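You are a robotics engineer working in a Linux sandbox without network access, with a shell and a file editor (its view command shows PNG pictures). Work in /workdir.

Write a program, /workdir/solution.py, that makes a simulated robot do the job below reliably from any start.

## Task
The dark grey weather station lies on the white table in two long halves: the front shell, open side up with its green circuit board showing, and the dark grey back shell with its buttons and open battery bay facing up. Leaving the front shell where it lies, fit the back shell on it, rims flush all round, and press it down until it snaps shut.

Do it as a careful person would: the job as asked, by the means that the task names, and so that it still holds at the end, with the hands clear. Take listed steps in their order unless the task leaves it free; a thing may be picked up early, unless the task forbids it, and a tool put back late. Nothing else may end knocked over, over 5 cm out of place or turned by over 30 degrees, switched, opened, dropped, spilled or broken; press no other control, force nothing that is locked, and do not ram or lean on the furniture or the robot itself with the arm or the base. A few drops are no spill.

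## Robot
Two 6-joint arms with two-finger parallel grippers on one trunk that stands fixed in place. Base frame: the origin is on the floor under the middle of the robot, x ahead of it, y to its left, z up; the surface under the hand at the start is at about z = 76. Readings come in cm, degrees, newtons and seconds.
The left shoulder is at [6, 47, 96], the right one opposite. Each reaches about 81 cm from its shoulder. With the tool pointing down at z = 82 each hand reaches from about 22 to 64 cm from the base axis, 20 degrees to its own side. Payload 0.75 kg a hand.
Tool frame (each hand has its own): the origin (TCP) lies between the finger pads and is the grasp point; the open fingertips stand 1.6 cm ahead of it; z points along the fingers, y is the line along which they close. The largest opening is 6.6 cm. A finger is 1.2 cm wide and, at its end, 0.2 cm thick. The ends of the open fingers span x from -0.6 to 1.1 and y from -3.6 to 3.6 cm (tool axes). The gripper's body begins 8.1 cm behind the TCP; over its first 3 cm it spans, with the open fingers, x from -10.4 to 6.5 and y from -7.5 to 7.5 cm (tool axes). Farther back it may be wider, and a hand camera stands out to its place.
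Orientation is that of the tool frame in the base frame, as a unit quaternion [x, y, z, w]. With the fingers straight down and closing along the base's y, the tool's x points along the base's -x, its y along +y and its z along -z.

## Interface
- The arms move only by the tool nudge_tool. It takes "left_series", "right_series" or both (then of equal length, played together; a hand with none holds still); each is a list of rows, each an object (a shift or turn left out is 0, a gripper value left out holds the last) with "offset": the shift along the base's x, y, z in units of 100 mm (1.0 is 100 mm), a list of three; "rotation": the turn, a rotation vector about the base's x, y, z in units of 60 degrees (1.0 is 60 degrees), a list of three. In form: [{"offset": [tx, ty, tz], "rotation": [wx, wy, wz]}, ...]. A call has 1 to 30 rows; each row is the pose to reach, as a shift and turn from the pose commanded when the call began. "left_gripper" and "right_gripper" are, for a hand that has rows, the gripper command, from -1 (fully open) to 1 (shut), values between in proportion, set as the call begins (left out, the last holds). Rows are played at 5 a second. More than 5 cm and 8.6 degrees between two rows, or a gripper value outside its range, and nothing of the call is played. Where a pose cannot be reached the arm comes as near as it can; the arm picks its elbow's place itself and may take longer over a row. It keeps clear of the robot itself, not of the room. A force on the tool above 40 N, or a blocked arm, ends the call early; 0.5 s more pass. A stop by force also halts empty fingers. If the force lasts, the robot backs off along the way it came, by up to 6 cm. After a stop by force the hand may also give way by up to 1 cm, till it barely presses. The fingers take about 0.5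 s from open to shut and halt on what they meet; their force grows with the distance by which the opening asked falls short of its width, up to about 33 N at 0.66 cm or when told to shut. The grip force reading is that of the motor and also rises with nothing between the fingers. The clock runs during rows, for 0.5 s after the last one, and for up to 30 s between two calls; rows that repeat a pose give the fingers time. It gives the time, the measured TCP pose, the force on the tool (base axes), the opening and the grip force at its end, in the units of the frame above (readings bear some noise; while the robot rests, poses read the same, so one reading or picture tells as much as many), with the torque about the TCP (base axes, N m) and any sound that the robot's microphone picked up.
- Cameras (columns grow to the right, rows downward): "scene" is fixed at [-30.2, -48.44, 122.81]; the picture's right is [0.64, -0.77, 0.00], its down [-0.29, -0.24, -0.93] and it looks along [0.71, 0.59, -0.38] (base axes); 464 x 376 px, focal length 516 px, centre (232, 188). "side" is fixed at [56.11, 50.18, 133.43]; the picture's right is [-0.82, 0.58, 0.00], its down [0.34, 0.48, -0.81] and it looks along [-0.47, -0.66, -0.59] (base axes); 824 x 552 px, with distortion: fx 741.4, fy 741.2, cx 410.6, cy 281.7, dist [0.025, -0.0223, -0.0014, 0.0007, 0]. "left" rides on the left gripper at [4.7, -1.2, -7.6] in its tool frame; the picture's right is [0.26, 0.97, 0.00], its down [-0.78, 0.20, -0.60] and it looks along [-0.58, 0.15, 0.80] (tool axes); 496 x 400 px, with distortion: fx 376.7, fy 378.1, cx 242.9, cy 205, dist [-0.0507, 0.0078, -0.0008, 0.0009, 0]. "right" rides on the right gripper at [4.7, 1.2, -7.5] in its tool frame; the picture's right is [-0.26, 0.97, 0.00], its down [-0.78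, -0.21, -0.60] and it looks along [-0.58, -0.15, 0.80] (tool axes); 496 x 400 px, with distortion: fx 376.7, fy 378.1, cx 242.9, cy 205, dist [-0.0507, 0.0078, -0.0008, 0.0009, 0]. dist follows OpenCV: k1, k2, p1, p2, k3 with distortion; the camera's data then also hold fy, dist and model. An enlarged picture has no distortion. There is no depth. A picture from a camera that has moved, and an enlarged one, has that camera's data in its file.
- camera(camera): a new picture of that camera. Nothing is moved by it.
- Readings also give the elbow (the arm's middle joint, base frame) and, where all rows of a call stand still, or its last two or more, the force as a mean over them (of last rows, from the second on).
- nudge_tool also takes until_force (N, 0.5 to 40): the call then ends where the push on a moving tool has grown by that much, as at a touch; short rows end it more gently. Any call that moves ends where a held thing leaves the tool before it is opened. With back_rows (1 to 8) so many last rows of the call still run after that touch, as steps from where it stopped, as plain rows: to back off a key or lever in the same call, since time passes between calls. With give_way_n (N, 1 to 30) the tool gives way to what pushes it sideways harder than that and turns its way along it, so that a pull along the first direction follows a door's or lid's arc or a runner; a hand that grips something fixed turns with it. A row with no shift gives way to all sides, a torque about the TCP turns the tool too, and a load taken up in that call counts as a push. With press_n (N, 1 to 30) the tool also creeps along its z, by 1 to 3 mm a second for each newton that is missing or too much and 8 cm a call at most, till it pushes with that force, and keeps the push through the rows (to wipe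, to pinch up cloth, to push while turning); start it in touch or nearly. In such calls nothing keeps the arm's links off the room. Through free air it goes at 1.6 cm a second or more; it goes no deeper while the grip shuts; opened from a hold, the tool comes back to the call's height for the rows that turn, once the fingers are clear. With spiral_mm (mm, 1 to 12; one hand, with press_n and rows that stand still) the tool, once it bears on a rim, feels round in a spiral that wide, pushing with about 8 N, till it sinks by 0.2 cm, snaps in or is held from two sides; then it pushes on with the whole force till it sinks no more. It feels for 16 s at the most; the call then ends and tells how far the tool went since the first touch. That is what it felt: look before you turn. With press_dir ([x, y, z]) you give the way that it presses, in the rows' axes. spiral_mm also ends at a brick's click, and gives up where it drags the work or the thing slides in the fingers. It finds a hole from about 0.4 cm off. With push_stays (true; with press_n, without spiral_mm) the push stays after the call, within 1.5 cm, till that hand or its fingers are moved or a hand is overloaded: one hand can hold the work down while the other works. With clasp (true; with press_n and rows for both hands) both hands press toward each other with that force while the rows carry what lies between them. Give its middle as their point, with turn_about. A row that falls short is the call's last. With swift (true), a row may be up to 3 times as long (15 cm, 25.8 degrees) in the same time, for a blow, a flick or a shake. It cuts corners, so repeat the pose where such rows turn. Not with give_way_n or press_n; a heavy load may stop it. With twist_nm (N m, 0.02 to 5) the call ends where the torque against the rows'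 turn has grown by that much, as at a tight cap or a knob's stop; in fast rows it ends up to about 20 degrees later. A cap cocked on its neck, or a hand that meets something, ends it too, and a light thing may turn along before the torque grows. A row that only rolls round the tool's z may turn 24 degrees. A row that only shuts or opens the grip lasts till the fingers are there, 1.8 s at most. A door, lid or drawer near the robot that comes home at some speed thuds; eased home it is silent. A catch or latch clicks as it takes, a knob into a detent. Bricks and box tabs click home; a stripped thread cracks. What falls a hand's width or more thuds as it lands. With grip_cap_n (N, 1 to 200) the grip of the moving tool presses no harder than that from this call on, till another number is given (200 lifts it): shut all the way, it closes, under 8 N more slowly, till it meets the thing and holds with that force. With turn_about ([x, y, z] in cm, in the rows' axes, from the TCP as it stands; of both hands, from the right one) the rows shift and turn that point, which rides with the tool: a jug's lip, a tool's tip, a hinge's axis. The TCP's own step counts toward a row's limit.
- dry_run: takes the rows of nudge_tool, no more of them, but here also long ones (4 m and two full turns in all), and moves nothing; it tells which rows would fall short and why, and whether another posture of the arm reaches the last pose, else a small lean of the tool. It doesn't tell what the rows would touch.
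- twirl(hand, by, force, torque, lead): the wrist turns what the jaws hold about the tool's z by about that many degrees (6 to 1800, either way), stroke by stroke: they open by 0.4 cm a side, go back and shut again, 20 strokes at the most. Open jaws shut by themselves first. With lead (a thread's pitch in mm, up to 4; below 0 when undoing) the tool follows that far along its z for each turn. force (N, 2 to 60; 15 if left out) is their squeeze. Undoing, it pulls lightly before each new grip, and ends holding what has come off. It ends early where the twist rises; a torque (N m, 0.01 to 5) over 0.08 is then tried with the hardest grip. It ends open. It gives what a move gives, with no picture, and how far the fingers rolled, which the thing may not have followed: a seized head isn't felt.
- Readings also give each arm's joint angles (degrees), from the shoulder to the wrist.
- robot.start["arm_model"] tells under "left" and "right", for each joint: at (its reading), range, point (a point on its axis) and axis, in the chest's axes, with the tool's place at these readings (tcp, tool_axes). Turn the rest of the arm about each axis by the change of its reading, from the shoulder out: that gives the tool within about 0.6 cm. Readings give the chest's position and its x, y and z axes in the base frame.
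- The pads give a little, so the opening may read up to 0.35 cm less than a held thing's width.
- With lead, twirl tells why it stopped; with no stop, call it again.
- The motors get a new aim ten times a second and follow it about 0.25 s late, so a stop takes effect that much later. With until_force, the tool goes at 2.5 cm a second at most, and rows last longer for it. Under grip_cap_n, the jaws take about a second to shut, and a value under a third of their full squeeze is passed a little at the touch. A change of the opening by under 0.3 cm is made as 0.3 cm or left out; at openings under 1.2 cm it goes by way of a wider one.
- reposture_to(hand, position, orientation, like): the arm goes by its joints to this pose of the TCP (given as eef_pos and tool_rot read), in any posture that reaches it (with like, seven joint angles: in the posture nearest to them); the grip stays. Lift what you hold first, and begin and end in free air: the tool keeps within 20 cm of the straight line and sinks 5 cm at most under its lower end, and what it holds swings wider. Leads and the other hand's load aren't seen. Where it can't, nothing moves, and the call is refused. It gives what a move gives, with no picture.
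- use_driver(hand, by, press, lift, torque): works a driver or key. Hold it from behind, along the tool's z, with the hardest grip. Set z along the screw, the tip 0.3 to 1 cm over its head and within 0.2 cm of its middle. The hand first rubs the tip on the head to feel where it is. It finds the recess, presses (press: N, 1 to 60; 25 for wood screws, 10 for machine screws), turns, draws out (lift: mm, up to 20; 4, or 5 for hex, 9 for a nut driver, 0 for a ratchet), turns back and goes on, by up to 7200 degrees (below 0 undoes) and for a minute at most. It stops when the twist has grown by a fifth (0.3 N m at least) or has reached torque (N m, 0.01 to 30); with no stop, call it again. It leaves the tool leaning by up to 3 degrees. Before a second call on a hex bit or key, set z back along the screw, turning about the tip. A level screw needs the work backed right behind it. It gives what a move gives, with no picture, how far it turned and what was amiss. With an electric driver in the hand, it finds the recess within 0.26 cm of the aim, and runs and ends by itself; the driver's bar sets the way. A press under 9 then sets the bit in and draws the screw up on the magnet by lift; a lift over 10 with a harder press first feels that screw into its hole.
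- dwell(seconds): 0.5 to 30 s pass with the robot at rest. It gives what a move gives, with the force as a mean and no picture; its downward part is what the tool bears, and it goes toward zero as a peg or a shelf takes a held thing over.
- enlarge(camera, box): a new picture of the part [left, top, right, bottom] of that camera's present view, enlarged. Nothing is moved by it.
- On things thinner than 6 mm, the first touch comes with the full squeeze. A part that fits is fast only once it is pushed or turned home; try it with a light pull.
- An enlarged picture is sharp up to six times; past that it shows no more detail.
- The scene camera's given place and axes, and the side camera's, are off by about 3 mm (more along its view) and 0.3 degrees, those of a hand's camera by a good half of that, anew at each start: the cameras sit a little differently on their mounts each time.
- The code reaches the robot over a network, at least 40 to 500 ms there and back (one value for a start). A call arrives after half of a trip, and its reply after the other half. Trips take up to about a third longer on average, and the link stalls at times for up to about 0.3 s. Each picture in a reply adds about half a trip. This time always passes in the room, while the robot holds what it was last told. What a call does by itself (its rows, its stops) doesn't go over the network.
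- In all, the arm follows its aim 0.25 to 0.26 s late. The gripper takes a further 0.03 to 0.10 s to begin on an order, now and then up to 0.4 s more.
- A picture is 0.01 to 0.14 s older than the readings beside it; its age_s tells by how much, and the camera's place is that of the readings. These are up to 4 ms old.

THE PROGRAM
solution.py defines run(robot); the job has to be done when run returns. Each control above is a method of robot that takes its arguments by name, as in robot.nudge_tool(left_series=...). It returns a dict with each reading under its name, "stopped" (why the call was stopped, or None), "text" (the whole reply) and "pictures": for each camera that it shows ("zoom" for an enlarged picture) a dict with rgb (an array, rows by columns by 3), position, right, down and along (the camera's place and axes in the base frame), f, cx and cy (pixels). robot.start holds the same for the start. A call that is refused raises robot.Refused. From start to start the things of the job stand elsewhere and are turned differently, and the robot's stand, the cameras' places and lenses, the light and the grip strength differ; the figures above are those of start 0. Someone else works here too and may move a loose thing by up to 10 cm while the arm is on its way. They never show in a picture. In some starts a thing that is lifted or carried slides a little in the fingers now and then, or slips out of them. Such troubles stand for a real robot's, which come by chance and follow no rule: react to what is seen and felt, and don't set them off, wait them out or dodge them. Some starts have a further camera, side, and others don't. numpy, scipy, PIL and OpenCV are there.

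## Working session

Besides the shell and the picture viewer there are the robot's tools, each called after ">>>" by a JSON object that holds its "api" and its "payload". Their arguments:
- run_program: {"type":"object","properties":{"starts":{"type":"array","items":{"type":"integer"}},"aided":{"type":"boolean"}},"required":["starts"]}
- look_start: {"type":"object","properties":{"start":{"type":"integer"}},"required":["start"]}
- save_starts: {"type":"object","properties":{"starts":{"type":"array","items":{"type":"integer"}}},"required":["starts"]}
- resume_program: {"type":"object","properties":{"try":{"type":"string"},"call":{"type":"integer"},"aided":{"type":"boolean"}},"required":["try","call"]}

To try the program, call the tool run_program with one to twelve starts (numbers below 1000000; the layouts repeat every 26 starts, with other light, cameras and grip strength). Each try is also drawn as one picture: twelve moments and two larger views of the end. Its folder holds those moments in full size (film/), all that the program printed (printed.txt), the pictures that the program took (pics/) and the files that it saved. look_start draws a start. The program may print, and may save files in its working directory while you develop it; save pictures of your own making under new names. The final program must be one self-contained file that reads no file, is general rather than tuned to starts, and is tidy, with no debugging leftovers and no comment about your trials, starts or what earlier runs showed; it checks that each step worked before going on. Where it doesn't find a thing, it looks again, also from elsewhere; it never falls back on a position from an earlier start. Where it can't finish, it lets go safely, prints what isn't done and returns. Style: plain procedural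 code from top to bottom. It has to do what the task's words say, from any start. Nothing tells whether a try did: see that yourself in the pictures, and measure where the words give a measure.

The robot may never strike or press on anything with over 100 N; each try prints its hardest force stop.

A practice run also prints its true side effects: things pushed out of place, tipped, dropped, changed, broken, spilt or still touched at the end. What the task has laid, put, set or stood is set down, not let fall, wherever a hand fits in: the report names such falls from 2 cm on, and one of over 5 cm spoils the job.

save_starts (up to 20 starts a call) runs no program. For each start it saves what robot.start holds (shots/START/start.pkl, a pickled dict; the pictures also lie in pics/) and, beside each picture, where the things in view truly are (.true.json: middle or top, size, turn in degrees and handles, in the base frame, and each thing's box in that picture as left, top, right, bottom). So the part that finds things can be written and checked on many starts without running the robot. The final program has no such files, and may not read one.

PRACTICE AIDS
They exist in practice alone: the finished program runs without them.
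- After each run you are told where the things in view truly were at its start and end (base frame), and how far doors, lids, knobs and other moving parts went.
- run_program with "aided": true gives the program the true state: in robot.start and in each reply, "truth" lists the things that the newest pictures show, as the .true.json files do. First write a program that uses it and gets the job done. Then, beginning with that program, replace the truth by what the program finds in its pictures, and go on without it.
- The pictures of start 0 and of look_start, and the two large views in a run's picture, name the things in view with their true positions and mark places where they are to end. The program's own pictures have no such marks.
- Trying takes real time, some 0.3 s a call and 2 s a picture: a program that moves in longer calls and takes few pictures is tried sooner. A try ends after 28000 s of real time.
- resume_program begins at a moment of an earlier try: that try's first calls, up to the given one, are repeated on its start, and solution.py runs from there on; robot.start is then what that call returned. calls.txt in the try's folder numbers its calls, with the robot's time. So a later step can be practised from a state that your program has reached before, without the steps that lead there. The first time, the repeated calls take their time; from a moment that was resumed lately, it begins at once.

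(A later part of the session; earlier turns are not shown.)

>>> {"api": "run_program", "payload": {"starts": [11,14,21,3]}}

```text
start 11: the program ran to its end; ended at 96 s after 47 calls; force stops 0; side effects: none; picture: runs/025_start11/film.png
truly, at the start (base frame, cm): grey station front shell middle [41.1, -19.0, 76.7], turned -100.0 degrees; grey station alarm button middle [38.2, 5.5, 77.8], slid to -0.0 (shut 0.0, open 0.1); grey station second battery slot spring middle [39.3, 14.4, 77.0], slid to -0.0 (shut 0.0, open 0.2); grey station back shell middle [40.0, 10.0, 77.0], turned -90.0 degrees; grey station hour button middle [39.4, 5.5, 77.8], slid to -0.0 (shut 0.0, open 0.1); grey station unit button middle [40.6, 5.5, 77.8], slid to -0.0 (shut 0.0, open 0.1); grey station talk button middle [39.0, -30.7, 76.8], slid to -0.0 (shut 0.0, open 0.1); grey station channel button middle [41.8, 5.5, 77.7], slid to -0.0 (shut 0.0, open 0.1); grey station first battery slot spring middle [40.8, 19.3, 77.0], slid to -0.0 (shut 0.0, open 0.2); circuit brush middle [53.8, -40.3, 76.9], turned 86.0 degrees; cross-head screwdriver middle [58.0, 9.5, 76.9], turned -70.0 degrees; plastic pry tool middle [53.8, -4.1, 76.3], turned -94.0 degrees; stand cord middle [61.5, -45.8, 76.5]; tester button middle [55.4, 38.4, 78.4], slid to -0.0 (shut 0.0, open 0.1); sensor channel switch middle [67.4, 22.4, 78.9], slid to 0.0 (shut 0.0, open 1.6); screw tray middle [72.0, -43.5, 76.8], turned -95.0 degrees
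truly, at the end (base frame, cm): grey station front shell middle [41.3, -18.8, 76.7], turned -100.0 degrees; grey station talk button middle [39.2, -30.5, 76.7], slid to -0.0 (shut 0.0, open 0.1); grey station unit button middle [41.1, -23.4, 78.9], slid to -0.0 (shut 0.0, open 0.1); grey station hour button middle [39.9, -23.1, 78.9], slid to -0.0 (shut 0.0, open 0.1); grey station channel button middle [42.3, -23.6, 78.9], slid to -0.0 (shut 0.0, open 0.1); grey station alarm button middle [38.8, -22.9, 78.9], slid to -0.0 (shut 0.0, open 0.1); grey station back shell middle [41.3, -18.8, 78.2], turned -100.0 degrees; tester button middle [55.4, 38.4, 78.4], slid to -0.0 (shut 0.0, open 0.1); circuit brush middle [53.8, -40.3, 76.9], turned 86.0 degrees; battery tester middle [57.0, 41.5, 77.1], turned -96.0 degrees; cross-head screwdriver middle [58.0, 9.5, 76.9], turned -70.0 degrees; battery tester slot spring middle [57.6, 47.0, 77.9], slid to -0.0 (shut 0.0, open 0.2); grey station first battery slot spring middle [43.8, -9.8, 78.1], slid to -0.0 (shut 0.0, open 0.2); stand cord middle [61.5, -45.8, 76.5]; sensor cover middle [68.0, 27.1, 78.6], turned -82.0 degrees; alkaline battery middle [56.8, 53.5, 77.1], turned 5.0 degrees
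truly, parts that move: grey station alarm button slides from 0 (shut) to 1 (open) mm: -0 at the start, -0 to -0 on the way, -0 at the end; grey station second battery slot spring slides from 0 (shut) to 2 (open) mm: -0 at the start, -0 to -0 on the way, -0 at the end; grey station hour button slides from 0 (shut) to 1 (open) mm: -0 at the start, -0 to -0 on the way, -0 at the end; grey station unit button slides from 0 (shut) to 1 (open) mm: -0 at the start, -0 to -0 on the way, -0 at the end; grey station talk button slides from 0 (shut) to 1 (open) mm: -0 at the start, -0 to -0 on the way, -0 at the end; grey station channel button slides from 0 (shut) to 1 (open) mm: -0 at the start, -0 to -0 on the way, -0 at the end; grey station first battery slot spring slides from 0 (shut) to 2 (open) mm: -0 at the start, -0 to -0 on the way, -0 at the end; tester button slides from 0 (shut) to 1 (open) mm: -0 at the start, -0 to -0 on the way, -0 at the end
grip 6 38
 near 0 0.6 [-0.33, -0.23, -0.04, -0.88, 0.68, -0.68]
lined 4 [0.03, 0.01, 0.03, -0.06, -0.09, 0.11]
down [-0.0, 0.07, 0.09, 0.25, -0.07, 0.15]
laid 0.98 [0.01, 0.05, 0.07, -0.16, -0.11, -0.01] [0.05, 0.05]
heard right snap
press 12 [-0.19, -0.01, -0.06]
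The back shell has snapped shut on the front shell.

start 14: the program ran to its end; ended at 257 s after 138 calls; force stops 0; side effects: none; picture: runs/025_start14/film.png
truly, at the start (base frame, cm): grey station front shell middle [43.0, -10.9, 76.7], turned -91.0 degrees; grey station alarm button middle [43.2, 20.5, 77.8], slid to -0.0 (shut 0.0, open 0.1); grey station hour button middle [44.4, 20.5, 77.8], slid to -0.0 (shut 0.0, open 0.1); grey station unit button middle [45.6, 20.5, 77.8], slid to -0.0 (shut 0.0, open 0.1); grey station channel button middle [46.8, 20.5, 77.7], slid to -0.0 (shut 0.0, open 0.1); grey station back shell middle [45.0, 25.0, 77.0], turned -90.0 degrees; grey station second battery slot spring middle [44.3, 29.4, 77.0], slid to -0.0 (shut 0.0, open 0.2); grey station first battery slot spring middle [45.8, 34.3, 77.0], slid to -0.0 (shut 0.0, open 0.2); plastic pry tool middle [58.8, 10.9, 76.3], turned -94.0 degrees; cross-head screwdriver middle [63.0, 24.5, 76.9], turned -70.0 degrees; stand adapter plug middle [68.0, -75.3, 89.0], turned 180.0 degrees; battery charger plug middle [77.5, -75.8, 89.0], turned 180.0 degrees; sensor channel switch middle [72.4, 37.4, 78.9], slid to 0.0 (shut 0.0, open 1.6); charger start button middle [72.3, -48.5, 78.8], slid to -0.0 (shut 0.0, open 0.1); battery charger cord middle [77.0, -66.1, 77.9]
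truly, at the end (base frame, cm): grey station front shell middle [43.4, -9.9, 76.7], turned -92.0 degrees; grey station talk button middle [43.0, -21.8, 76.7], slid to -0.0 (shut 0.0, open 0.1); grey station hour button middle [42.7, -14.4, 78.9], slid to -0.0 (shut 0.0, open 0.1); grey station unit button middle [43.9, -14.4, 78.9], slid to -0.0 (shut 0.0, open 0.1); grey station alarm button middle [41.5, -14.4, 78.9], slid to -0.0 (shut 0.0, open 0.1); grey station channel button middle [45.1, -14.5, 78.9], slid to -0.0 (shut 0.0, open 0.1); cross-head screwdriver middle [63.0, 24.5, 76.9], turned -70.0 degrees; grey station back shell middle [43.4, -9.9, 78.2], turned -92.0 degrees; circuit brush middle [58.8, -25.3, 76.9], turned 86.0 degrees; grey station second battery slot spring middle [42.8, -5.5, 78.1], slid to -0.0 (shut 0.0, open 0.2); plastic pry tool middle [58.8, 10.9, 76.3], turned -94.0 degrees; grey station first battery slot spring middle [44.5, -0.6, 78.1], slid to -0.0 (shut 0.0, open 0.2); stand cord middle [66.6, -30.8, 76.5]; tester button middle [60.4, 53.4, 78.4], slid to -0.0 (shut 0.0, open 0.1); outdoor sensor middle [73.5, 38.5, 77.3], turned -82.0 degrees; sensor send button middle [75.2, 34.1, 78.7], slid to -0.0 (shut 0.0, open 0.1)
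truly, parts that move: grey station alarm button slides from 0 (shut) to 1 (open) mm: -0 at the start, -0 to -0 on the way, -0 at the end; grey station hour button slides from 0 (shut) to 1 (open) mm: -0 at the start, -0 to -0 on the way, -0 at the end; grey station unit button slides from 0 (shut) to 1 (open) mm: -0 at the start, -0 to -0 on the way, -0 at the end; grey station channel button slides from 0 (shut) to 1 (open) mm: -0 at the start, -0 to -0 on the way, -0 at the end; grey station second battery slot spring slides from 0 (shut) to 2 (open) mm: -0 at the start, -0 to -0 on the way, -0 at the end; grey station first battery slot spring slides from 0 (shut) to 2 (open) mm: -0 at the start, -0 to -0 on the way, -0 at the end; sensor channel switch slides from 0 (shut) to 16 (open) mm: 0 at the start, 0 to 0 on the way, 0 at the end; charger start button slides from 0 (shut) to 1 (open) mm: -0 at the start, -0 to -0 on the way, -0 at the end
face back 0.98 1.0 [-0.08, -0.16, -0.1, -0.8, -0.32, -0.09]
grip 0 38
hold 1.67 0.9 [-0.06, -0.12, -0.04, 3.8, 0.06, -0.97]
hold 1.67 0.55 [0.1, -0.14, -0.12, -0.18, 0.88, -0.89]
leg -24 [-0.63, -3.55, -0.43, -4.44, -0.29, -2.88] front 0.97 1.0 [0.01, 0.01, 0.02, 0.04, 0.09, 0.03]
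lined 10 [0.01, 0.02, -0.1, 0.2, -0.0, 0.14]
down [0.04, 0.09, 0.23, -0.27, -0.18, 0.12]
laid 0.98 [-0.02, 0.08, 0.11, -0.78, 0.06, 0.24] [0.03, 0.13]
press 27 [0.33, -0.02, -0.29]
face back 0.65 1.0 False
face back 0.66 1.0 False
face back 0.65 1.0 False
face back 0.64 1.0 False
face back 0.64 1.0 False
Setback: the back shell cannot be made out from near by
face back 0.41 1.0 [0.4, -2.79, -0.36, -0.2, -1.66, -1.03]
face back 0.87 1.0 [-0.25, 0.1, 0.09, -0.24, 0.33, 0.16]
grip 1 38
 near 3 0.98 [-0.01, -0.06, -0.19, 0.21, 0.15, -0.25]
hold 1.63 0.43 [-0.24, 0.62, 0.03, 2.96, 0.78, 3.29]
leg -24 [-0.61, -3.08, 0.01, 0.61, 1.69, -3.24] front 0.95 1.0 [0.46, 0.6, 0.02, 0.31, -1.1, -1.21]
lined 4 [-0.02, 0.01, 0.08, -0.0, -0.08, -0.11]
down [0.05, -0.0, 0.18, 0.26, -0.25, -0.18]
laid 0.97 [0.03, -0.03, 0.11, -0.4, 0.03, -0.1] [-0.01, -0.05]
heard right snap
press 18 [0.24, 0.22, -0.08]
The back shell has snapped shut on the front shell.

start 21: the program ran to its end; ended at 85 s after 47 calls; force stops 0; side effects: none; picture: runs/025_start21/film.png
truly, at the start (base frame, cm): grey station front shell middle [37.0, -18.3, 76.7], turned -99.0 degrees; grey station talk button middle [35.2, -30.0, 76.8], slid to -0.0 (shut 0.0, open 0.1); grey station back shell middle [35.0, 10.0, 77.0], turned -90.0 degrees; grey station second battery slot spring middle [34.3, 14.4, 77.0], slid to -0.0 (shut 0.0, open 0.2); grey station alarm button middle [33.2, 5.5, 77.8], slid to -0.0 (shut 0.0, open 0.1); grey station hour button middle [34.4, 5.5, 77.8], slid to -0.0 (shut 0.0, open 0.1); grey station unit button middle [35.6, 5.5, 77.8], slid to -0.0 (shut 0.0, open 0.1); grey station channel button middle [36.8, 5.5, 77.7], slid to -0.0 (shut 0.0, open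 0.1); grey station first battery slot spring middle [35.8, 19.3, 77.0], slid to -0.0 (shut 0.0, open 0.2); circuit brush middle [48.8, -40.3, 76.9], turned 86.0 degrees; cross-head screwdriver middle [53.0, 9.5, 76.9], turned -70.0 degrees; plastic pry tool middle [48.8, -4.1, 76.3], turned -94.0 degrees; sensor channel switch middle [62.4, 22.4, 78.9], slid to 0.0 (shut 0.0, open 1.6); stand cord middle [56.5, -45.8, 76.5]; tester button middle [50.4, 38.4, 78.4], slid to -0.0 (shut 0.0, open 0.1); sensor send button middle [65.2, 19.1, 78.7], slid to -0.0 (shut 0.0, open 0.1)
truly, at the end (base frame, cm): grey station front shell middle [37.1, -18.1, 76.7], turned -99.0 degrees; grey station talk button middle [35.3, -29.8, 76.7], slid to -0.0 (shut 0.0, open 0.1); grey station unit button middle [37.0, -22.7, 78.9], slid to -0.0 (shut 0.0, open 0.1); grey station hour button middle [35.8, -22.5, 78.9], slid to -0.0 (shut 0.0, open 0.1); grey station channel button middle [38.2, -22.8, 78.9], slid to -0.0 (shut 0.0, open 0.1); grey station alarm button middle [34.6, -22.3, 78.9], slid to -0.0 (shut 0.0, open 0.1); tester button middle [50.4, 38.4, 78.4], slid to -0.0 (shut 0.0, open 0.1); grey station back shell middle [37.1, -18.1, 78.2], turned -99.0 degrees; circuit brush middle [48.8, -40.3, 76.9], turned 86.0 degrees; battery tester middle [52.0, 41.5, 77.1], turned -96.0 degrees; grey station second battery slot spring middle [37.0, -13.6, 78.1], slid to -0.0 (shut 0.0, open 0.2); battery tester slot spring middle [52.6, 47.0, 77.9], slid to -0.0 (shut 0.0, open 0.2); cross-head screwdriver middle [53.0, 9.5, 76.9], turned -70.0 degrees; grey station first battery slot spring middle [39.3, -9.0, 78.1], slid to -0.0 (shut 0.0, open 0.2); sensor cover middle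 [63.0, 27.1, 78.6], turned -82.0 degrees; sensor channel switch middle [62.4, 22.4, 78.9], slid to 0.0 (shut 0.0, open 1.6)
truly, parts that move: grey station talk button slides from 0 (shut) to 1 (open) mm: -0 at the start, -0 to -0 on the way, -0 at the end; grey station second battery slot spring slides from 0 (shut) to 2 (open) mm: -0 at the start, -0 to -0 on the way, -0 at the end; grey station alarm button slides from 0 (shut) to 1 (open) mm: -0 at the start, -0 to -0 on the way, -0 at the end; grey station hour button slides from 0 (shut) to 1 (open) mm: -0 at the start, -0 to -0 on the way, -0 at the end; grey station unit button slides from 0 (shut) to 1 (open) mm: -0 at the start, -0 to -0 on the way, -0 at the end; grey station channel button slides from 0 (shut) to 1 (open) mm: -0 at the start, -0 to -0 on the way, -0 at the end; grey station first battery slot spring slides from 0 (shut) to 2 (open) mm: -0 at the start, -0 to -0 on the way, -0 at the end; sensor channel switch slides from 0 (shut) to 16 (open) mm: 0 at the start, 0 to 0 on the way, 0 at the end
grip 2 38
 near 0 0.65 [-0.05, -0.08, -0.07, 0.51, -0.17, 0.65]
hold 1.63 0.75 [0.01, 0.08, 0.03, 1.15, -0.17, 1.53]
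hold 1.63 0.76 [-0.04, 0.06, -0.39, 0.61, 3.59, 0.35]
leg -24 [0.23, -2.75, -0.79, -0.96, 4.45, 2.54] front 0.99 1.0 [0.02, 0.0, -0.0, 0.03, -0.12, 0.01]
hold 1.63 0.84 [-0.05, 0.01, -0.49, 0.12, 4.65, 0.13]
lined 4 [0.06, -0.04, 0.14, -0.04, -0.08, 0.01]
down [-0.0, 0.02, 0.06, -0.1, -0.04, 0.02]
laid 0.98 [0.02, -0.01, 0.06, -0.15, -0.01, -0.14] [0.01, -0.04]
heard right snap
press 12 [-0.21, -0.03, -0.11]
The back shell has snapped shut on the front shell.

start 3: the program ran to its end; ended at 120 s after 73 calls; force stops 0; side effects: none; picture: runs/025_start3/film.png
truly, at the start (base frame, cm): grey station front shell middle [36.7, -15.4, 76.7], turned -91.0 degrees; grey station alarm button middle [33.2, 10.5, 77.8], slid to -0.0 (shut 0.0, open 0.1); grey station hour button middle [34.4, 10.5, 77.8], slid to -0.0 (shut 0.0, open 0.1); grey station unit button middle [35.6, 10.5, 77.8], slid to -0.0 (shut 0.0, open 0.1); grey station channel button middle [36.8, 10.5, 77.7], slid to -0.0 (shut 0.0, open 0.1); grey station back shell middle [35.0, 15.0, 77.0], turned -90.0 degrees; grey station second battery slot spring middle [34.3, 19.4, 77.0], slid to -0.0 (shut 0.0, open 0.2); grey station first battery slot spring middle [35.8, 24.3, 77.0], slid to -0.0 (shut 0.0, open 0.2); grey station talk button middle [36.5, -27.3, 76.8], slid to -0.0 (shut 0.0, open 0.1); cross-head screwdriver middle [53.0, 14.5, 76.9], turned -70.0 degrees; plastic pry tool middle [48.8, 0.9, 76.3], turned -94.0 degrees; circuit brush middle [48.8, -35.3, 76.9], turned 86.0 degrees; sensor channel switch middle [62.4, 27.4, 78.9], slid to 0.0 (shut 0.0, open 1.6); sensor send button middle [65.2, 24.1, 78.7], slid to -0.0 (shut 0.0, open 0.1); outdoor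 sensor middle [63.5, 28.5, 77.3], turned -82.0 degrees; tester button middle [50.4, 43.4, 78.4], slid to -0.0 (shut 0.0, open 0.1)
truly, at the end (base frame, cm): grey station front shell middle [36.8, -13.9, 76.7], turned -90.0 degrees; grey station talk button middle [36.8, -25.7, 76.7], slid to -0.0 (shut 0.0, open 0.1); grey station unit button middle [37.4, -18.4, 78.9], slid to -0.0 (shut 0.0, open 0.1); grey station hour button middle [36.2, -18.4, 78.9], slid to -0.0 (shut 0.0, open 0.1); grey station channel button middle [38.6, -18.4, 78.9], slid to -0.0 (shut 0.0, open 0.1); grey station alarm button middle [35.0, -18.4, 78.9], slid to -0.0 (shut 0.0, open 0.1); grey station back shell middle [36.8, -13.9, 78.2], turned -90.0 degrees; circuit brush middle [48.8, -35.3, 76.9], turned 86.0 degrees; tester button middle [50.4, 43.4, 78.4], slid to -0.0 (shut 0.0, open 0.1); cross-head screwdriver middle [53.0, 14.5, 76.9], turned -70.0 degrees; battery tester middle [52.0, 46.5, 77.1], turned -96.0 degrees; sensor cover middle [63.0, 32.1, 78.6], turned -82.0 degrees; stand cord middle [56.6, -40.8, 76.5]; outdoor sensor middle [63.5, 28.5, 77.3], turned -82.0 degrees; battery tester slot spring middle [52.6, 52.0, 77.9], slid to -0.0 (shut 0.0, open 0.2); grey station first battery slot spring middle [37.5, -4.5, 78.1], slid to -0.0 (shut 0.0, open 0.2)
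truly, parts that move: grey station alarm button slides from 0 (shut) to 1 (open) mm: -0 at the start, -0 to -0 on the way, -0 at the end; grey station hour button slides from 0 (shut) to 1 (open) mm: -0 at the start, -0 to -0 on the way, -0 at the end; grey station unit button slides from 0 (shut) to 1 (open) mm: -0 at the start, -0 to -0 on the way, -0 at the end; grey station channel button slides from 0 (shut) to 1 (open) mm: -0 at the start, -0 to -0 on the way, -0 at the end; grey station second battery slot spring slides from 0 (shut) to 2 (open) mm: -0 at the start, -0 to -0 on the way, -0 at the end; grey station first battery slot spring slides from 0 (shut) to 2 (open) mm: -0 at the start, -0 to -0 on the way, -0 at the end; grey station talk button slides from 0 (shut) to 1 (open) mm: -0 at the start, -0 to -0 on the way, -0 at the end; sensor channel switch slides from 0 (shut) to 16 (open) mm: 0 at the start, 0 to 0 on the way, 0 at the end
grip 0 38
hold 1.61 0.98 [0.13, -0.05, -1.2, -0.39, 10.04, -0.48]
Setback: the back shell hangs badly in the fingers
grip 0 38
leg -24 [-0.09, -1.22, -0.33, -1.46, 0.48, -0.52] front 0.98 1.0 [-0.18, 1.3, 0.03, 0.0, -0.06, 1.66]
lined 4 [-0.04, -0.03, -0.19, -0.08, 0.25, -0.04]
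down [0.05, -0.02, 0.24, 0.17, 0.16, -0.14]
laid 0.98 [0.02, -0.01, 0.07, 0.21, 0.01, -0.16] [0.02, -0.05]
heard right snap
press 23 [0.02, 0.19, 0.01]
The back shell has snapped shut on the front shell.
```

```bash
cd /workdir/dev; wc -l vision.py arms.py main.py; cat build.sh; cat vision.py
```

```text
  267 vision.py
  224 arms.py
  240 main.py
  731 total
#!/bin/sh
cd /workdir/dev; cat vision.py arms.py main.py > core.py
if [ "$1" = final ]; then grep -v '#D$' core.py > ../solution.py; else cp core.py ../solution.py; fi
python -c "import ast;ast.parse(open('/workdir/solution.py').read())"; python -m pyflakes ../solution.py 2>/dev/null; wc -l ../solution.py
import cv2
import numpy as np
from scipy.spatial.transform import Rotation
import pickle, time  #D

TABLE = 76.0
DOWN = np.diag([-1.0, 1.0, -1.0])
JOINTS = [0, 1, 3, 4, 5, 6]
SLACK = np.array([0.2, 1.2, 0.35, 0.2, 0.4, 0.3])
DETOUR = np.array([0.9, -3.4, -1.5, 1.3, 1.5, 1.3])
RIM = 1.19
SEAT = 1.30
TOP = 1.91
inv = np.linalg.inv
LOG = []  #D
def note(*a, **k):  #D
    LOG.append((a, k))  #D
    if a and isinstance(a[0], str) and not a[0].startswith('_'): print(*[np.round(x, 2).tolist() if isinstance(x, (np.ndarray, float)) else x for x in a])  #D
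def dump(): pickle.dump(LOG, open('log.pkl', 'wb'))  #D


class Setback(Exception):
    """A step did not work."""


# ---------------------------------------------------------------- geometry

def turn(x=0.0, y=0.0, z=0.0):
    return Rotation.from_rotvec([x, y, z], degrees=True).as_matrix()


def frame(R=np.eye(3), p=(0, 0, 0)):
    T = np.eye(4)
    T[:3, :3], T[:3, 3] = R, p
    return T


def apply(T, points):
    return np.asarray(points, float) @ T[:3, :3].T + T[:3, 3]


def gap(A, B):
    """Shift (cm) and turn (degrees) that lead from pose A to pose B."""
    return np.r_[B[:3, 3] - A[:3, 3], Rotation.from_matrix(B[:3, :3] @ A[:3, :3].T).as_rotvec(degrees=True)]


def moved(T, d):
    """Pose T after the shift and turn d."""
    return frame(turn(*d[3:]) @ T[:3, :3], T[:3, 3] + d[:3])


def raised(T, height):
    return frame(p=(0, 0, height)) @ T


def upright(T):
    return frame(turn(z=np.degrees(np.arctan2(T[1, 0], T[0, 0]))), T[:3, 3])


# ---------------------------------------------------------------- shapes

def oblong(x0, x1, y0, y1, *heights):
    return np.array([[x, y, z] for z in heights for x in (x0, x1) for y in (y0, y1)], float)


def disc(x, y, r, *heights):
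    return np.array([[x + r * np.cos(a), y + r * np.sin(a), z] for z in heights for a in np.arange(12) * np.pi / 6])


def outline(inset, z):
    a, b, t = np.radians([180, 157, 135, 114, 94]), np.radians([94, 70, 47, 24]), np.array([.8, .6, .4, .2, 0])
    half = np.r_[np.c_[-11.337 + .413 * np.cos(a), 2.495 + .413 * np.sin(a)],
                 np.c_[10.7 + .248 * np.cos(b), 3.97 + .248 * np.sin(b)],
                 np.c_[11.75 - .823 * t ** 2, 4.071 * t]]
    half = np.c_[half[:, 0] - inset * np.sign(half[:, 0]), half[:, 1] * (1 - inset / np.where(half[:, 0] < 0, 2.9, 4.2))]
    ring = np.r_[half, half[-2::-1] * [1, -1]]
    return np.c_[ring, np.full(len(ring), z)]


SCREWS = [(x, side * y) for x, y in ((-10.83, 2.18), (-2.21, 2.70), (9.22, 2.81)) for side in (-1, 1)]
BACK = ([('outline', np.vstack([outline(0, 0)] + [outline(.51 * (1 - np.cos(a)), TOP - 1.11 * (1 - np.sin(a)))
                                                  for a in np.linspace(0, np.pi / 2, 5)])),
         ('dark', oblong(-9.82, -4.03, -1.546, 1.546, TOP)),
         ('light', oblong(6.08, 7.44, -1.51, 1.51, TOP)),
         ('dark', disc(8.21, 0, .395, TOP))]
        + [('slit', np.array([[-3.52 + .4 * i, y, TOP] for y in (-.9, .9)])) for i in range(4)]
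        + [('slit', np.array([[-1.1 + .55 * i, y, TOP] for y in (-.55, .55)])) for i in range(6)]
        + [('dark', disc(x, y, .26, TOP)) for x, y in SCREWS]
        + [('light', disc(4.5, y, .425, 1.75, 1.82)) for y in (-1.8, -.6, .6, 1.8)])
STACK = [('outline', np.r_[BACK[0][1], outline(0, -.75)])] + BACK[1:]
FRONT = ([('outline', np.r_[outline(0, RIM), outline(0, .55)]),
          ('sunk', np.r_[oblong(-10.13, 7.23, -1.857, 1.857, .665), oblong(-10.28, 7.26, -1.97, 1.97, .27, .5)]),
          ('sunk', oblong(9.82, 11.11, -1.2, 1.2, .23, 1.075)),
          ('sunk', oblong(.1, 1.29, -2.3, -1.76, .69, 1.15))]
         + [('sunk', disc(x, y, .29, 1.18)) for x, y in SCREWS])


WAIST = [[-1.566, .38, -2.4], [1.606, 1.956, -2.4], [1.606, 0, -2.4]]
FINGERTIP = np.array(WAIST + [[-.168, 0, 1.557], [.827, 0, 1.557], [.827, .178, 1.557]])
KNUCKLE = np.array(WAIST + [[2.1, 1.5, -3.4], [2.1, 5, -3.4], [-2.2, 1, -6], [2.1, 1, -6], [2.1, 5, -6], [-2.2, 5, -6]])


def fingers(width, parts=(FINGERTIP, KNUCKLE)):
    return [('finger', (part + [0, width / 2, 0]) * [1, side, 1]) for part in parts for side in (1, -1)]


# ---------------------------------------------------------------- fitting a shape to a picture

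def view_of(picture):
    axes = Rotation.from_matrix(np.array([picture['right'], picture['down'], picture['along']], float).T).as_matrix()
    gray = cv2.cvtColor(np.ascontiguousarray(picture['rgb']), cv2.COLOR_RGB2GRAY).astype(np.float32)
    return dict(pose=frame(axes, picture['position']), gray=cv2.GaussianBlur(gray, (0, 0), 0.7),
                hidden=np.zeros(gray.shape, np.uint8), dark=np.zeros(gray.shape, np.uint8),
                dist=np.array(picture.get('dist', np.zeros(5)), float),
                rgb=picture['rgb'],  #D
                focal=np.array([picture['f'], picture.get('fy', picture['f'])]),
                centre=np.array([picture['cx'], picture['cy']]) - 0.5)


def project(view, points):
    depth = np.maximum(points[..., 2], 0.5)
    x, y = points[..., 0] / depth, points[..., 1] / depth
    k1, k2, p1, p2, k3 = view['dist']
    r2 = np.minimum(x * x + y * y, 1.5)
    k = 1 + r2 * (k1 + r2 * (k2 + r2 * k3))
    return np.stack([x * k + 2 * p1 * x * y + p2 * (r2 + 2 * x * x),
                     y * k + p1 * (r2 + 2 * y * y) + 2 * p2 * x * y], -1) * view['focal'] + view['centre']


def sample(image, pixels, outside=0):
    return cv2.remap(image, pixels.astype(np.float32), None, cv2.INTER_LINEAR, borderValue=outside)


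def mark(view, layer, shape, T, margin):
    """Mark where a shape in pose T hides things ('hidden') or is a dark ground that shows no outline ('dark')."""
    for _, points in shape:
        pixels = project(view, apply(inv(view['pose']) @ T, points))
        hull = cv2.convexHull(np.clip(pixels, -5000, 5000).astype(np.int32))
        cv2.fillConvexPoly(view[layer], hull, 255)
        cv2.polylines(view[layer], [hull], True, 255, 2 * margin)


def edge_points(view, shape, T):
    """Points on the edges that the shape shows in pose T, their normals in the picture and their contrast."""
    eye, rows = inv(T)[:3, 3], []
    for kind, points in shape:
        pixels = project(view, apply(T, points))
        a = np.array([0]) if kind == 'slit' else cv2.convexHull(pixels.astype(np.float32), returnPoints=False).ravel()
        b = np.array([1]) if kind == 'slit' else np.roll(a, -1)
        along = pixels[b] - pixels[a]
        length = np.hypot(*along.T) + 1e-9
        ends = np.r_[0, np.cumsum(length)]
        count = int(np.clip(ends[-1] / 4, 2, 400))
        at = (np.arange(count) + .5) * ends[-1] / count
        side = np.searchsorted(ends, at) - 1
        share = ((at - ends[side]) / length[side])[:, None]
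        spots = points[a[side]] * (1 - share) + points[b[side]] * share
        normals = along[side, ::-1] * [1, -1] / length[side, None]
        row = np.c_[spots, normals, np.full(count, {'light': -1, 'sunk': -1, 'slit': 0}.get(kind, 1))]
        if kind == 'outline':
            row = row[sample(view['dark'], project(view, apply(T, spots))[None])[0] == 0]
        elif kind == 'finger':
            row = row[spots[:, 2] > -1.5]
        elif kind != 'sunk':
            row = row[eye[2] - spots[:, 2] > 0.2 * np.linalg.norm(eye - spots, axis=1)]
        else:
            x, y, _ = (spots + (RIM + .2 - spots[:, 2:]) / (eye[2] - spots[:, 2:]) * (eye - spots)).T
            row = row[(np.abs(y) < 3.4 + 0.062 * x) & (np.abs(x) < 11.4)]
        rows.append(row)
    rows = np.vstack(rows)
    pixels = project(view, apply(T, rows[:, :3]))
    inside = (pixels > 4).all(1) & (pixels < np.array(view['gray'].shape[::-1]) - 5).all(1)
    shown = inside & (sample(view['hidden'], pixels[None])[0] == 0)
    return rows[shown, :3], rows[shown, 3:5], rows[shown, 5:], shown.mean()


def find_edges(view, pixels, normals, contrast, reach):
    """The nearest fitting edge along each normal, and how clear it is."""
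    steps = np.arange(-2 * reach - 2, 2 * reach + 3) / 2
    line = pixels[:, None] + steps[:, None] * normals[:, None]
    gray = sum(sample(view['gray'], line + k * normals[:, None, ::-1] * [1, -1], np.nan) for k in (-1, 0, 1)) / 3
    slope = np.nan_to_num(np.where(contrast == 0, gray[:, 4:] + gray[:, :-4] - 2 * gray[:, 2:-2],
                                   (gray[:, 3:-1] - gray[:, 1:-3]) * contrast))
    before, here, after, steps = slope[:, :-2], slope[:, 1:-1], slope[:, 2:], steps[3:-3]
    merit = (here >= after) * (here > before) * np.sqrt(np.maximum(here, 0)) * np.exp(-0.5 * (steps / reach) ** 2)
    best = np.arange(len(merit)), merit.argmax(1)
    shift = steps[best[1]] + 0.25 * (before - after)[best] / np.minimum((before - 2 * here + after)[best], -1e-6)
    weight = (merit[best] > 0) * np.clip((here[best] - 2) / 8, 0, 1)
    return pixels + np.where(weight > 0, shift, 0)[:, None] * normals, weight


def fit(view, shape, T, reaches, freedom=(1, 1, 1, .05, .05, .05)):
    """Pull the pose T (camera axes) onto the picture's edges. Gives the pose, the share of edges met and the share in view."""
    for reach in reaches:
        spots, normals, contrast, shown = edge_points(view, shape, T)
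        if len(spots) < 20:
            return T, 0.0, 0.0
        edges, weight = find_edges(view, project(view, apply(T, spots)), normals, contrast, reach)
        for tolerance, power in ((.5, 1), (.5, 1), (.2, 1), (.2, 2)):
            points, scaled = apply(T, spots), normals * view['focal']
            miss = ((edges - project(view, points)) * normals).sum(1)
            pull = np.c_[scaled, -(scaled * points[:, :2]).sum(1) / points[:, 2]] / points[:, 2:] @ T[:3, :3]
            J = np.c_[pull, np.cross(spots, pull)]
            trust = weight / (1 + (miss / (reach * tolerance)) ** 2) ** power
            d = np.linalg.solve(J.T * trust @ J + np.diag((reach / np.array(freedom)) ** 2), J.T @ (trust * miss))
            T = T @ frame(turn(*np.degrees(d[3:])), d[:3])
    miss = ((edges - project(view, apply(T, spots))) * normals).sum(1)
    return T, np.mean((weight > 0.2) & (np.abs(miss) < 1)), shown


def around(T, spread):
    offsets = [(x, y, 0) for x in range(-spread, spread + 1) for y in range(-spread, spread + 1)]
    return [T @ frame(p=offset) for offset in sorted(offsets, key=np.linalg.norm)]


def locate(view, shape, guesses):
    """The best fit of the shape from these guesses: its pose, the share of its edges met and the share in view."""
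    best = inv(view['pose']) @ guesses[0], 0, 0
    for guess in guesses:
        start = inv(view['pose']) @ guess
        scale = view['focal'][0] / max(start[2, 3], 5)
        found = fit(view, shape, start, [max(2, round(scale * r)) for r in (1.1, .8, .5, .3)] + [3, 2])
        if found[1] > best[1] and found[2] > 0.2:
            best = found
        if best[1] > 0.9:
            break
    T, score, shown = fit(view, shape, best[0], (3, 2, 2))
    note('_fit', view, shape, T, score, shown, guesses)  #D
    return view['pose'] @ T, score, shown


def dark_patches(view, height):
    """Poses at this height in which a shell's outline covers a dark patch with light table around it."""
    x, y = np.mgrid[10:80:.5, -60:60:.5]
    points = apply(inv(view['pose']), np.dstack([x, y, np.full(x.shape, height + 1)]))
    pixels = project(view, points)
    gray = sample(view['gray'], pixels, np.nan)
    gray[(points[..., 2] < 3) | (sample(view['hidden'], pixels) > 0)] = np.nan
    if np.isfinite(gray).sum() < 500:
        return []
    dark = np.nan_to_num(np.clip(3 - 5 * gray / np.nanpercentile(gray, 90), -1, 1)).astype(np.float32)
    angles, merit, poses = range(0, 360, 6), [], []
    for angle in angles:
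        corners = np.round(apply(frame(turn(z=angle)), outline(0, 0))[:, 1::-1] * 2 + 32).astype(np.int32)
        inside = cv2.fillConvexPoly(np.zeros((65, 65), np.float32), corners, 1)
        ring = cv2.dilate(inside, np.ones((11, 11))) - cv2.dilate(inside, np.ones((3, 3)))
        merit.append(cv2.filter2D(dark, -1, inside / inside.sum() - ring / ring.sum(), borderType=cv2.BORDER_CONSTANT))
    merit = np.array(merit)
    for _ in range(3):
        k, i, j = np.unravel_index(merit.argmax(), merit.shape)
        if merit[k, i, j] > 0.6:
            poses += [frame(turn(z=angles[k] + flip), [x[i, j], y[i, j], height]) for flip in (0, 180)]
        merit[:, np.hypot(x - x[i, j], y - y[i, j]) < 8] = 0
    return poses


def search(view, shapes, height=TABLE):
    """The pose of the shell wherever it lies in the picture, or None."""
    best, best_score = None, 0.76
    for guess in dark_patches(view, height):
        for shape in shapes:
            T, score, shown = locate(view, shape, around(guess, 1))
            if score > best_score and shown > 0.35 and abs(T[2, 3] - height) < 4.5 and T[2, 2] > 0.95:
                best, best_score = T, score
    return best
```

```bash
cd /workdir/dev; cat arms.py
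```

```text
# ---------------------------------------------------------------- moving the arms

def reading(reply, hand):
    return frame(Rotation.from_quat(reply[hand + '_tool_rot']).as_matrix(), reply[hand + '_eef_pos'])


def new_arm(robot, hand):
    start, model = robot.start, robot.start['arm_model'][hand]
    chest = frame(np.array(start['chest axes']).T, start['chest position'])
    axes = np.array(model['axis'])[JOINTS] @ chest[:3, :3].T
    view = view_of(start['pictures'][hand])
    mount = inv(reading(start, hand)) @ view['pose']
    arm = dict(robot=robot, hand=hand, side=1 if hand == 'left' else -1,
               at=np.array(model['at'])[JOINTS], range=np.array(model['range'])[JOINTS],
               points=apply(chest, np.array(model['point'])[JOINTS]), axes=axes / np.linalg.norm(axes, axis=1)[:, None],
               tool=chest @ frame(Rotation.from_matrix(np.array(model['tool_axes']).T).as_matrix(), model['tcp']),
               aim=reading(start, hand), twist=np.eye(3), shift=np.zeros(3), lag=np.array([-SLACK, SLACK]) / 2,
               mount=mount, given_mount=mount, mount_score=0.8, aim_known=True, sounds='', hold=None)
    take_readings(arm, start)
    check_mount(arm, view)
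    return arm


def take_readings(arm, reply):
    hand = arm['hand']
    arm.update(read=reading(reply, hand), joints=np.array(reply[hand + '_joint angles'])[JOINTS],
               width=reply[hand + '_grip_width'], sounds=arm['sounds'] + str(reply.get('heard') or ''))


def forward(arm, joints):
    """Tool pose at these joint angles, and its change per degree of each joint."""
    T, points, axes = np.eye(4), [], []
    for point, axis, angle in zip(arm['points'], arm['axes'], joints - arm['at']):
        points.append(apply(T, point))
        axes.append(T[:3, :3] @ axis)
        R = turn(*axis * angle)
        T = T @ frame(R, point - R @ point)
    T = T @ arm['tool']
    return T, np.r_[np.radians(np.cross(axes, T[:3, 3] - np.array(points))).T, np.array(axes).T]


def solve(arm, T, near=None):
    """Joint angles for the tool pose T."""
    joints = arm['joints'] if near is None else near
    for _ in range(60):
        pose, J = forward(arm, joints)
        error = gap(pose, T)
        if np.abs(error).max() < 1e-3:
            return joints
        d = np.linalg.solve(J.T @ J + 1e-4 * np.eye(6), J.T @ error)
        joints = np.clip(joints + d * min(1, 15 / np.abs(d).max()), *arm['range'].T)
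    raise Setback(f"a pose is out of the {arm['hand']} arm's reach")


def elbow_bend(arm, T):
    """How far the elbow is bent in the tool pose T; 0 if that is out of reach."""
    try:
        return solve(arm, as_read(arm, T))[2]
    except Setback:
        return 0


def true_pose(arm):
    return frame(arm['twist'] @ arm['read'][:3, :3], arm['read'][:3, 3] + arm['shift'])


def as_read(arm, T):
    return frame(arm['twist'].T @ T[:3, :3], T[:3, 3] - arm['shift'])


def play(arm, poses, opening=None, **options):
    """Command these poses as rows, with the fingers that far open (cm)."""
    hand = arm['hand']
    if opening is not None:
        options[hand + '_gripper'] = 1 - opening / 3.3
    for first in range(0, len(poses), 30):
        part = poses[first:first + 30]
        rows = [dict(offset=(d[:3] / 10).tolist(), rotation=(d[3:] / 60).tolist())
                for d in (gap(arm['aim'], T) for T in part)]
        reply = arm['robot'].nudge_tool(**{hand + '_series': rows}, **options)
        take_readings(arm, reply)
        arm['aim'] = arm['read'].copy() if reply['stopped'] else part[-1]
        if reply['stopped'] or 'press_n' in options:
            arm['aim_known'] = False
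        note('_play', hand, part, opening, {k: v for k, v in reply.items() if k != 'pictures'})  #D
        if reply.get('heard'): note('heard', hand, reply['heard'])  #D
        if reply['stopped']:
            raise Setback(reply['stopped'])
    if arm['hold'] is not None and arm['width'] < 1:
        raise Setback('the back shell has slipped out of the fingers')


def glide(arm, T, pace=2.0, opening=None):
    """Bring the hand straight to T. Each joint's aim leads by the lag that it last showed in that direction."""
    d = gap(arm['read'], as_read(arm, T))
    count = int(np.ceil(max(np.linalg.norm(d[:3]) / pace, np.linalg.norm(d[3:]) / (2.2 * pace), 3)))
    path = [solve(arm, arm['read'])]
    for i in range(1, count + 1):
        path.append(solve(arm, moved(arm['read'], d * i / count), path[-1]))
    lead, aims = solve(arm, arm['aim']) - path[0], []
    for before, after in zip(path, path[1:]):
        way = np.sign(after - before) * (np.abs(after - before) > 0.06 / count)
        lead = np.where(way == 0, lead, np.where(way > 0, arm['lag'][1], arm['lag'][0]))
        aims += [after + lead] if aims else [before + lead, after + lead]
    play(arm, in_steps(arm['aim'], [forward(arm, joints)[0] for joints in aims + aims[-1:]]), opening)
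    side = (way > 0).astype(int)
    likely_aim = solve(arm, arm['read']) + arm['lag'][side, range(6)]
    if arm['aim_known']:
        arm['lag'] += (aims[-1] - likely_aim) * (way != 0) * np.where(side == np.array([[0], [1]]), 0.7, 0.4)
    else:
        arm['aim'], arm['aim_known'] = forward(arm, likely_aim)[0], True
    note('_glide', arm['hand'], d, arm['lag'].copy(), gap(true_pose(arm), T))  #D


def in_steps(start, poses, pace=3.5):
    """These poses, with more in between where a step would be too long."""
    steps = []
    for before, after in zip([start] + poses, poses):
        d = gap(before, after)
        count = int(np.ceil(max(np.linalg.norm(d[:3]) / pace, np.linalg.norm(d[3:]) / (2.2 * pace), 1)))
        steps += [moved(before, d * i / count) for i in range(1, count + 1)]
    return steps


def ease_in(arm, aim):
    """Come to these joint aims slowly from above, each joint always from the same side, so that its lag repeats."""
    shares = [.5, 1, 1, *np.linspace(.9, 0, 10), 0]
    play(arm, in_steps(arm['aim'], [forward(arm, aim + share * DETOUR)[0] for share in shares]))


def set_fingers(arm, opening):
    play(arm, [arm['aim']] * 5, opening)


def grip_pose(lean, x, y, z, back=0.0):
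    """Tool pose leaning back from the x axis, with the fingertips' lower corner at x, y, z, drawn back by back."""
    R = turn(y=-lean) @ DOWN
    return frame(R, [x, y, z] - R @ [0.827, 0, 1.557 + back])


# ---------------------------------------------------------------- looking with the hands

def check_mount(arm, view):
    """Take the camera's place on the hand from where the fingertips show."""
    T, score, _ = fit(view, fingers(arm['width'], [FINGERTIP]), inv(arm['mount']), (14, 10, 6, 4, 3, 2, 2),
                      freedom=(.3, .3, .3, 1e-5, 1e-5, 1e-5))
    note('_mount', arm['hand'], score, inv(T)[:3, 3])  #D
    if score > arm['mount_score']:
        arm['mount'], arm['mount_score'] = inv(T), score


def look(arm):
    view = view_of(arm['robot'].camera(camera=arm['hand'])['pictures'][arm['hand']])
    hand = view['pose'] @ inv(arm['given_mount'])
    arm['read'][:3, :3], arm['shift'] = hand[:3, :3], hand[:3, 3] - arm['read'][:3, 3]
    if arm['width'] > 6.4 and arm['read'][2, 3] > TABLE + 9 and arm['mount_score'] < 0.9:
        check_mount(arm, view)
    view['pose'] = true_pose(arm) @ arm['mount']
    mark(view, 'hidden', fingers(arm['width']), true_pose(arm), 5)
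    return view


def level(arm, T):
    """Take the tilt of a shell that lies flat as the hand's own error. Gives the shell's pose without it."""
    fix = Rotation.align_vectors([[0, 0, 1]], [T[:3, 2]])[0].as_matrix()
    arm['twist'] = fix @ arm['twist']
    tcp = true_pose(arm)[:3, 3]
    return frame(fix, tcp - fix @ tcp) @ T


def seek(arm, shapes, name):
    """Search for a shell with the fixed cameras, then with the hand's camera from several places."""
    robot = arm['robot']
    for camera in sorted(set(robot.start['pictures']) - {'left', 'right'}):
        T = search(view_of(robot.camera(camera=camera)['pictures'][camera]), shapes)
        if T is not None:
            return T
    for x, y in ((38, 18), (38, 32), (50, 22), (42, 11), (30, 18)):
        glide(arm, frame(turn(y=15) @ DOWN, [x, y * arm['side'], TABLE + 27]), 2.5, opening=6.6)
        T = search(look(arm), shapes)
        if T is not None:
            return T
    raise Setback(f'the {name} shell is nowhere to be seen')


def face(arm, shapes, name, T, offset):
    """Take the hand to a viewpoint at this offset from a shell expected at T. Gives the pose that it sees there."""
    for _ in range(5):
        T = upright(seek(arm, shapes, name) if T is None else T)
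        glide(arm, T @ offset, 2.5, opening=6.6)
        view = look(arm)
        seen, score, shown = max((locate(view, shape, around(T, 2)) for shape in shapes), key=lambda found: found[1])
        T = seen if score > 0.72 and shown > 0.5 else search(view, shapes)
        note('face' if score < .8 or _ else '_face', name, score, shown, T is not None and gap(offset, inv(T) @ true_pose(arm)))  #D
        if T is not None:
            T = level(arm, T)
            miss = gap(offset, inv(T) @ true_pose(arm))
            if np.linalg.norm(miss[:3]) < 2.5 and abs(miss[5]) < 6:
                return T
    raise Setback(f'the {name} shell cannot be made out from near by')


def approach(arm, shapes, T, offset, tolerance=(9, 9, 9), spread=1, **options):
    """Bring the hand to this offset from a shell at T, by sight and within tolerance. Gives the shell's pose.

    With no spread the shell has just been seen from near by, and a poor picture of it is passed over."""
    for count in range(6):
        glide(arm, T @ offset, **{'pace': 1.0, **options})
        view = look(arm)
        seen, score, _ = max((locate(view, shape, around(T, spread)) for shape in shapes), key=lambda found: found[1])
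        note('_near', score, gap(T, seen))  #D
        if score > 0.55 and np.linalg.norm(gap(T, seen)[:3]) < 1 + 2 * spread:
            T = level(arm, seen)
        elif spread:
            raise Setback('the shell is no longer where it was')
        miss = np.abs(gap(offset, inv(T) @ true_pose(arm))[:3])
        if (miss < tolerance).all():
            break
    note(' near' if score < .7 or count > 2 else '_near2', count, score, gap(offset, inv(T) @ true_pose(arm)))  #D
    if (miss > 2 * np.array(tolerance)).any():
        raise Setback('the hand does not come to its place')
    return T
```

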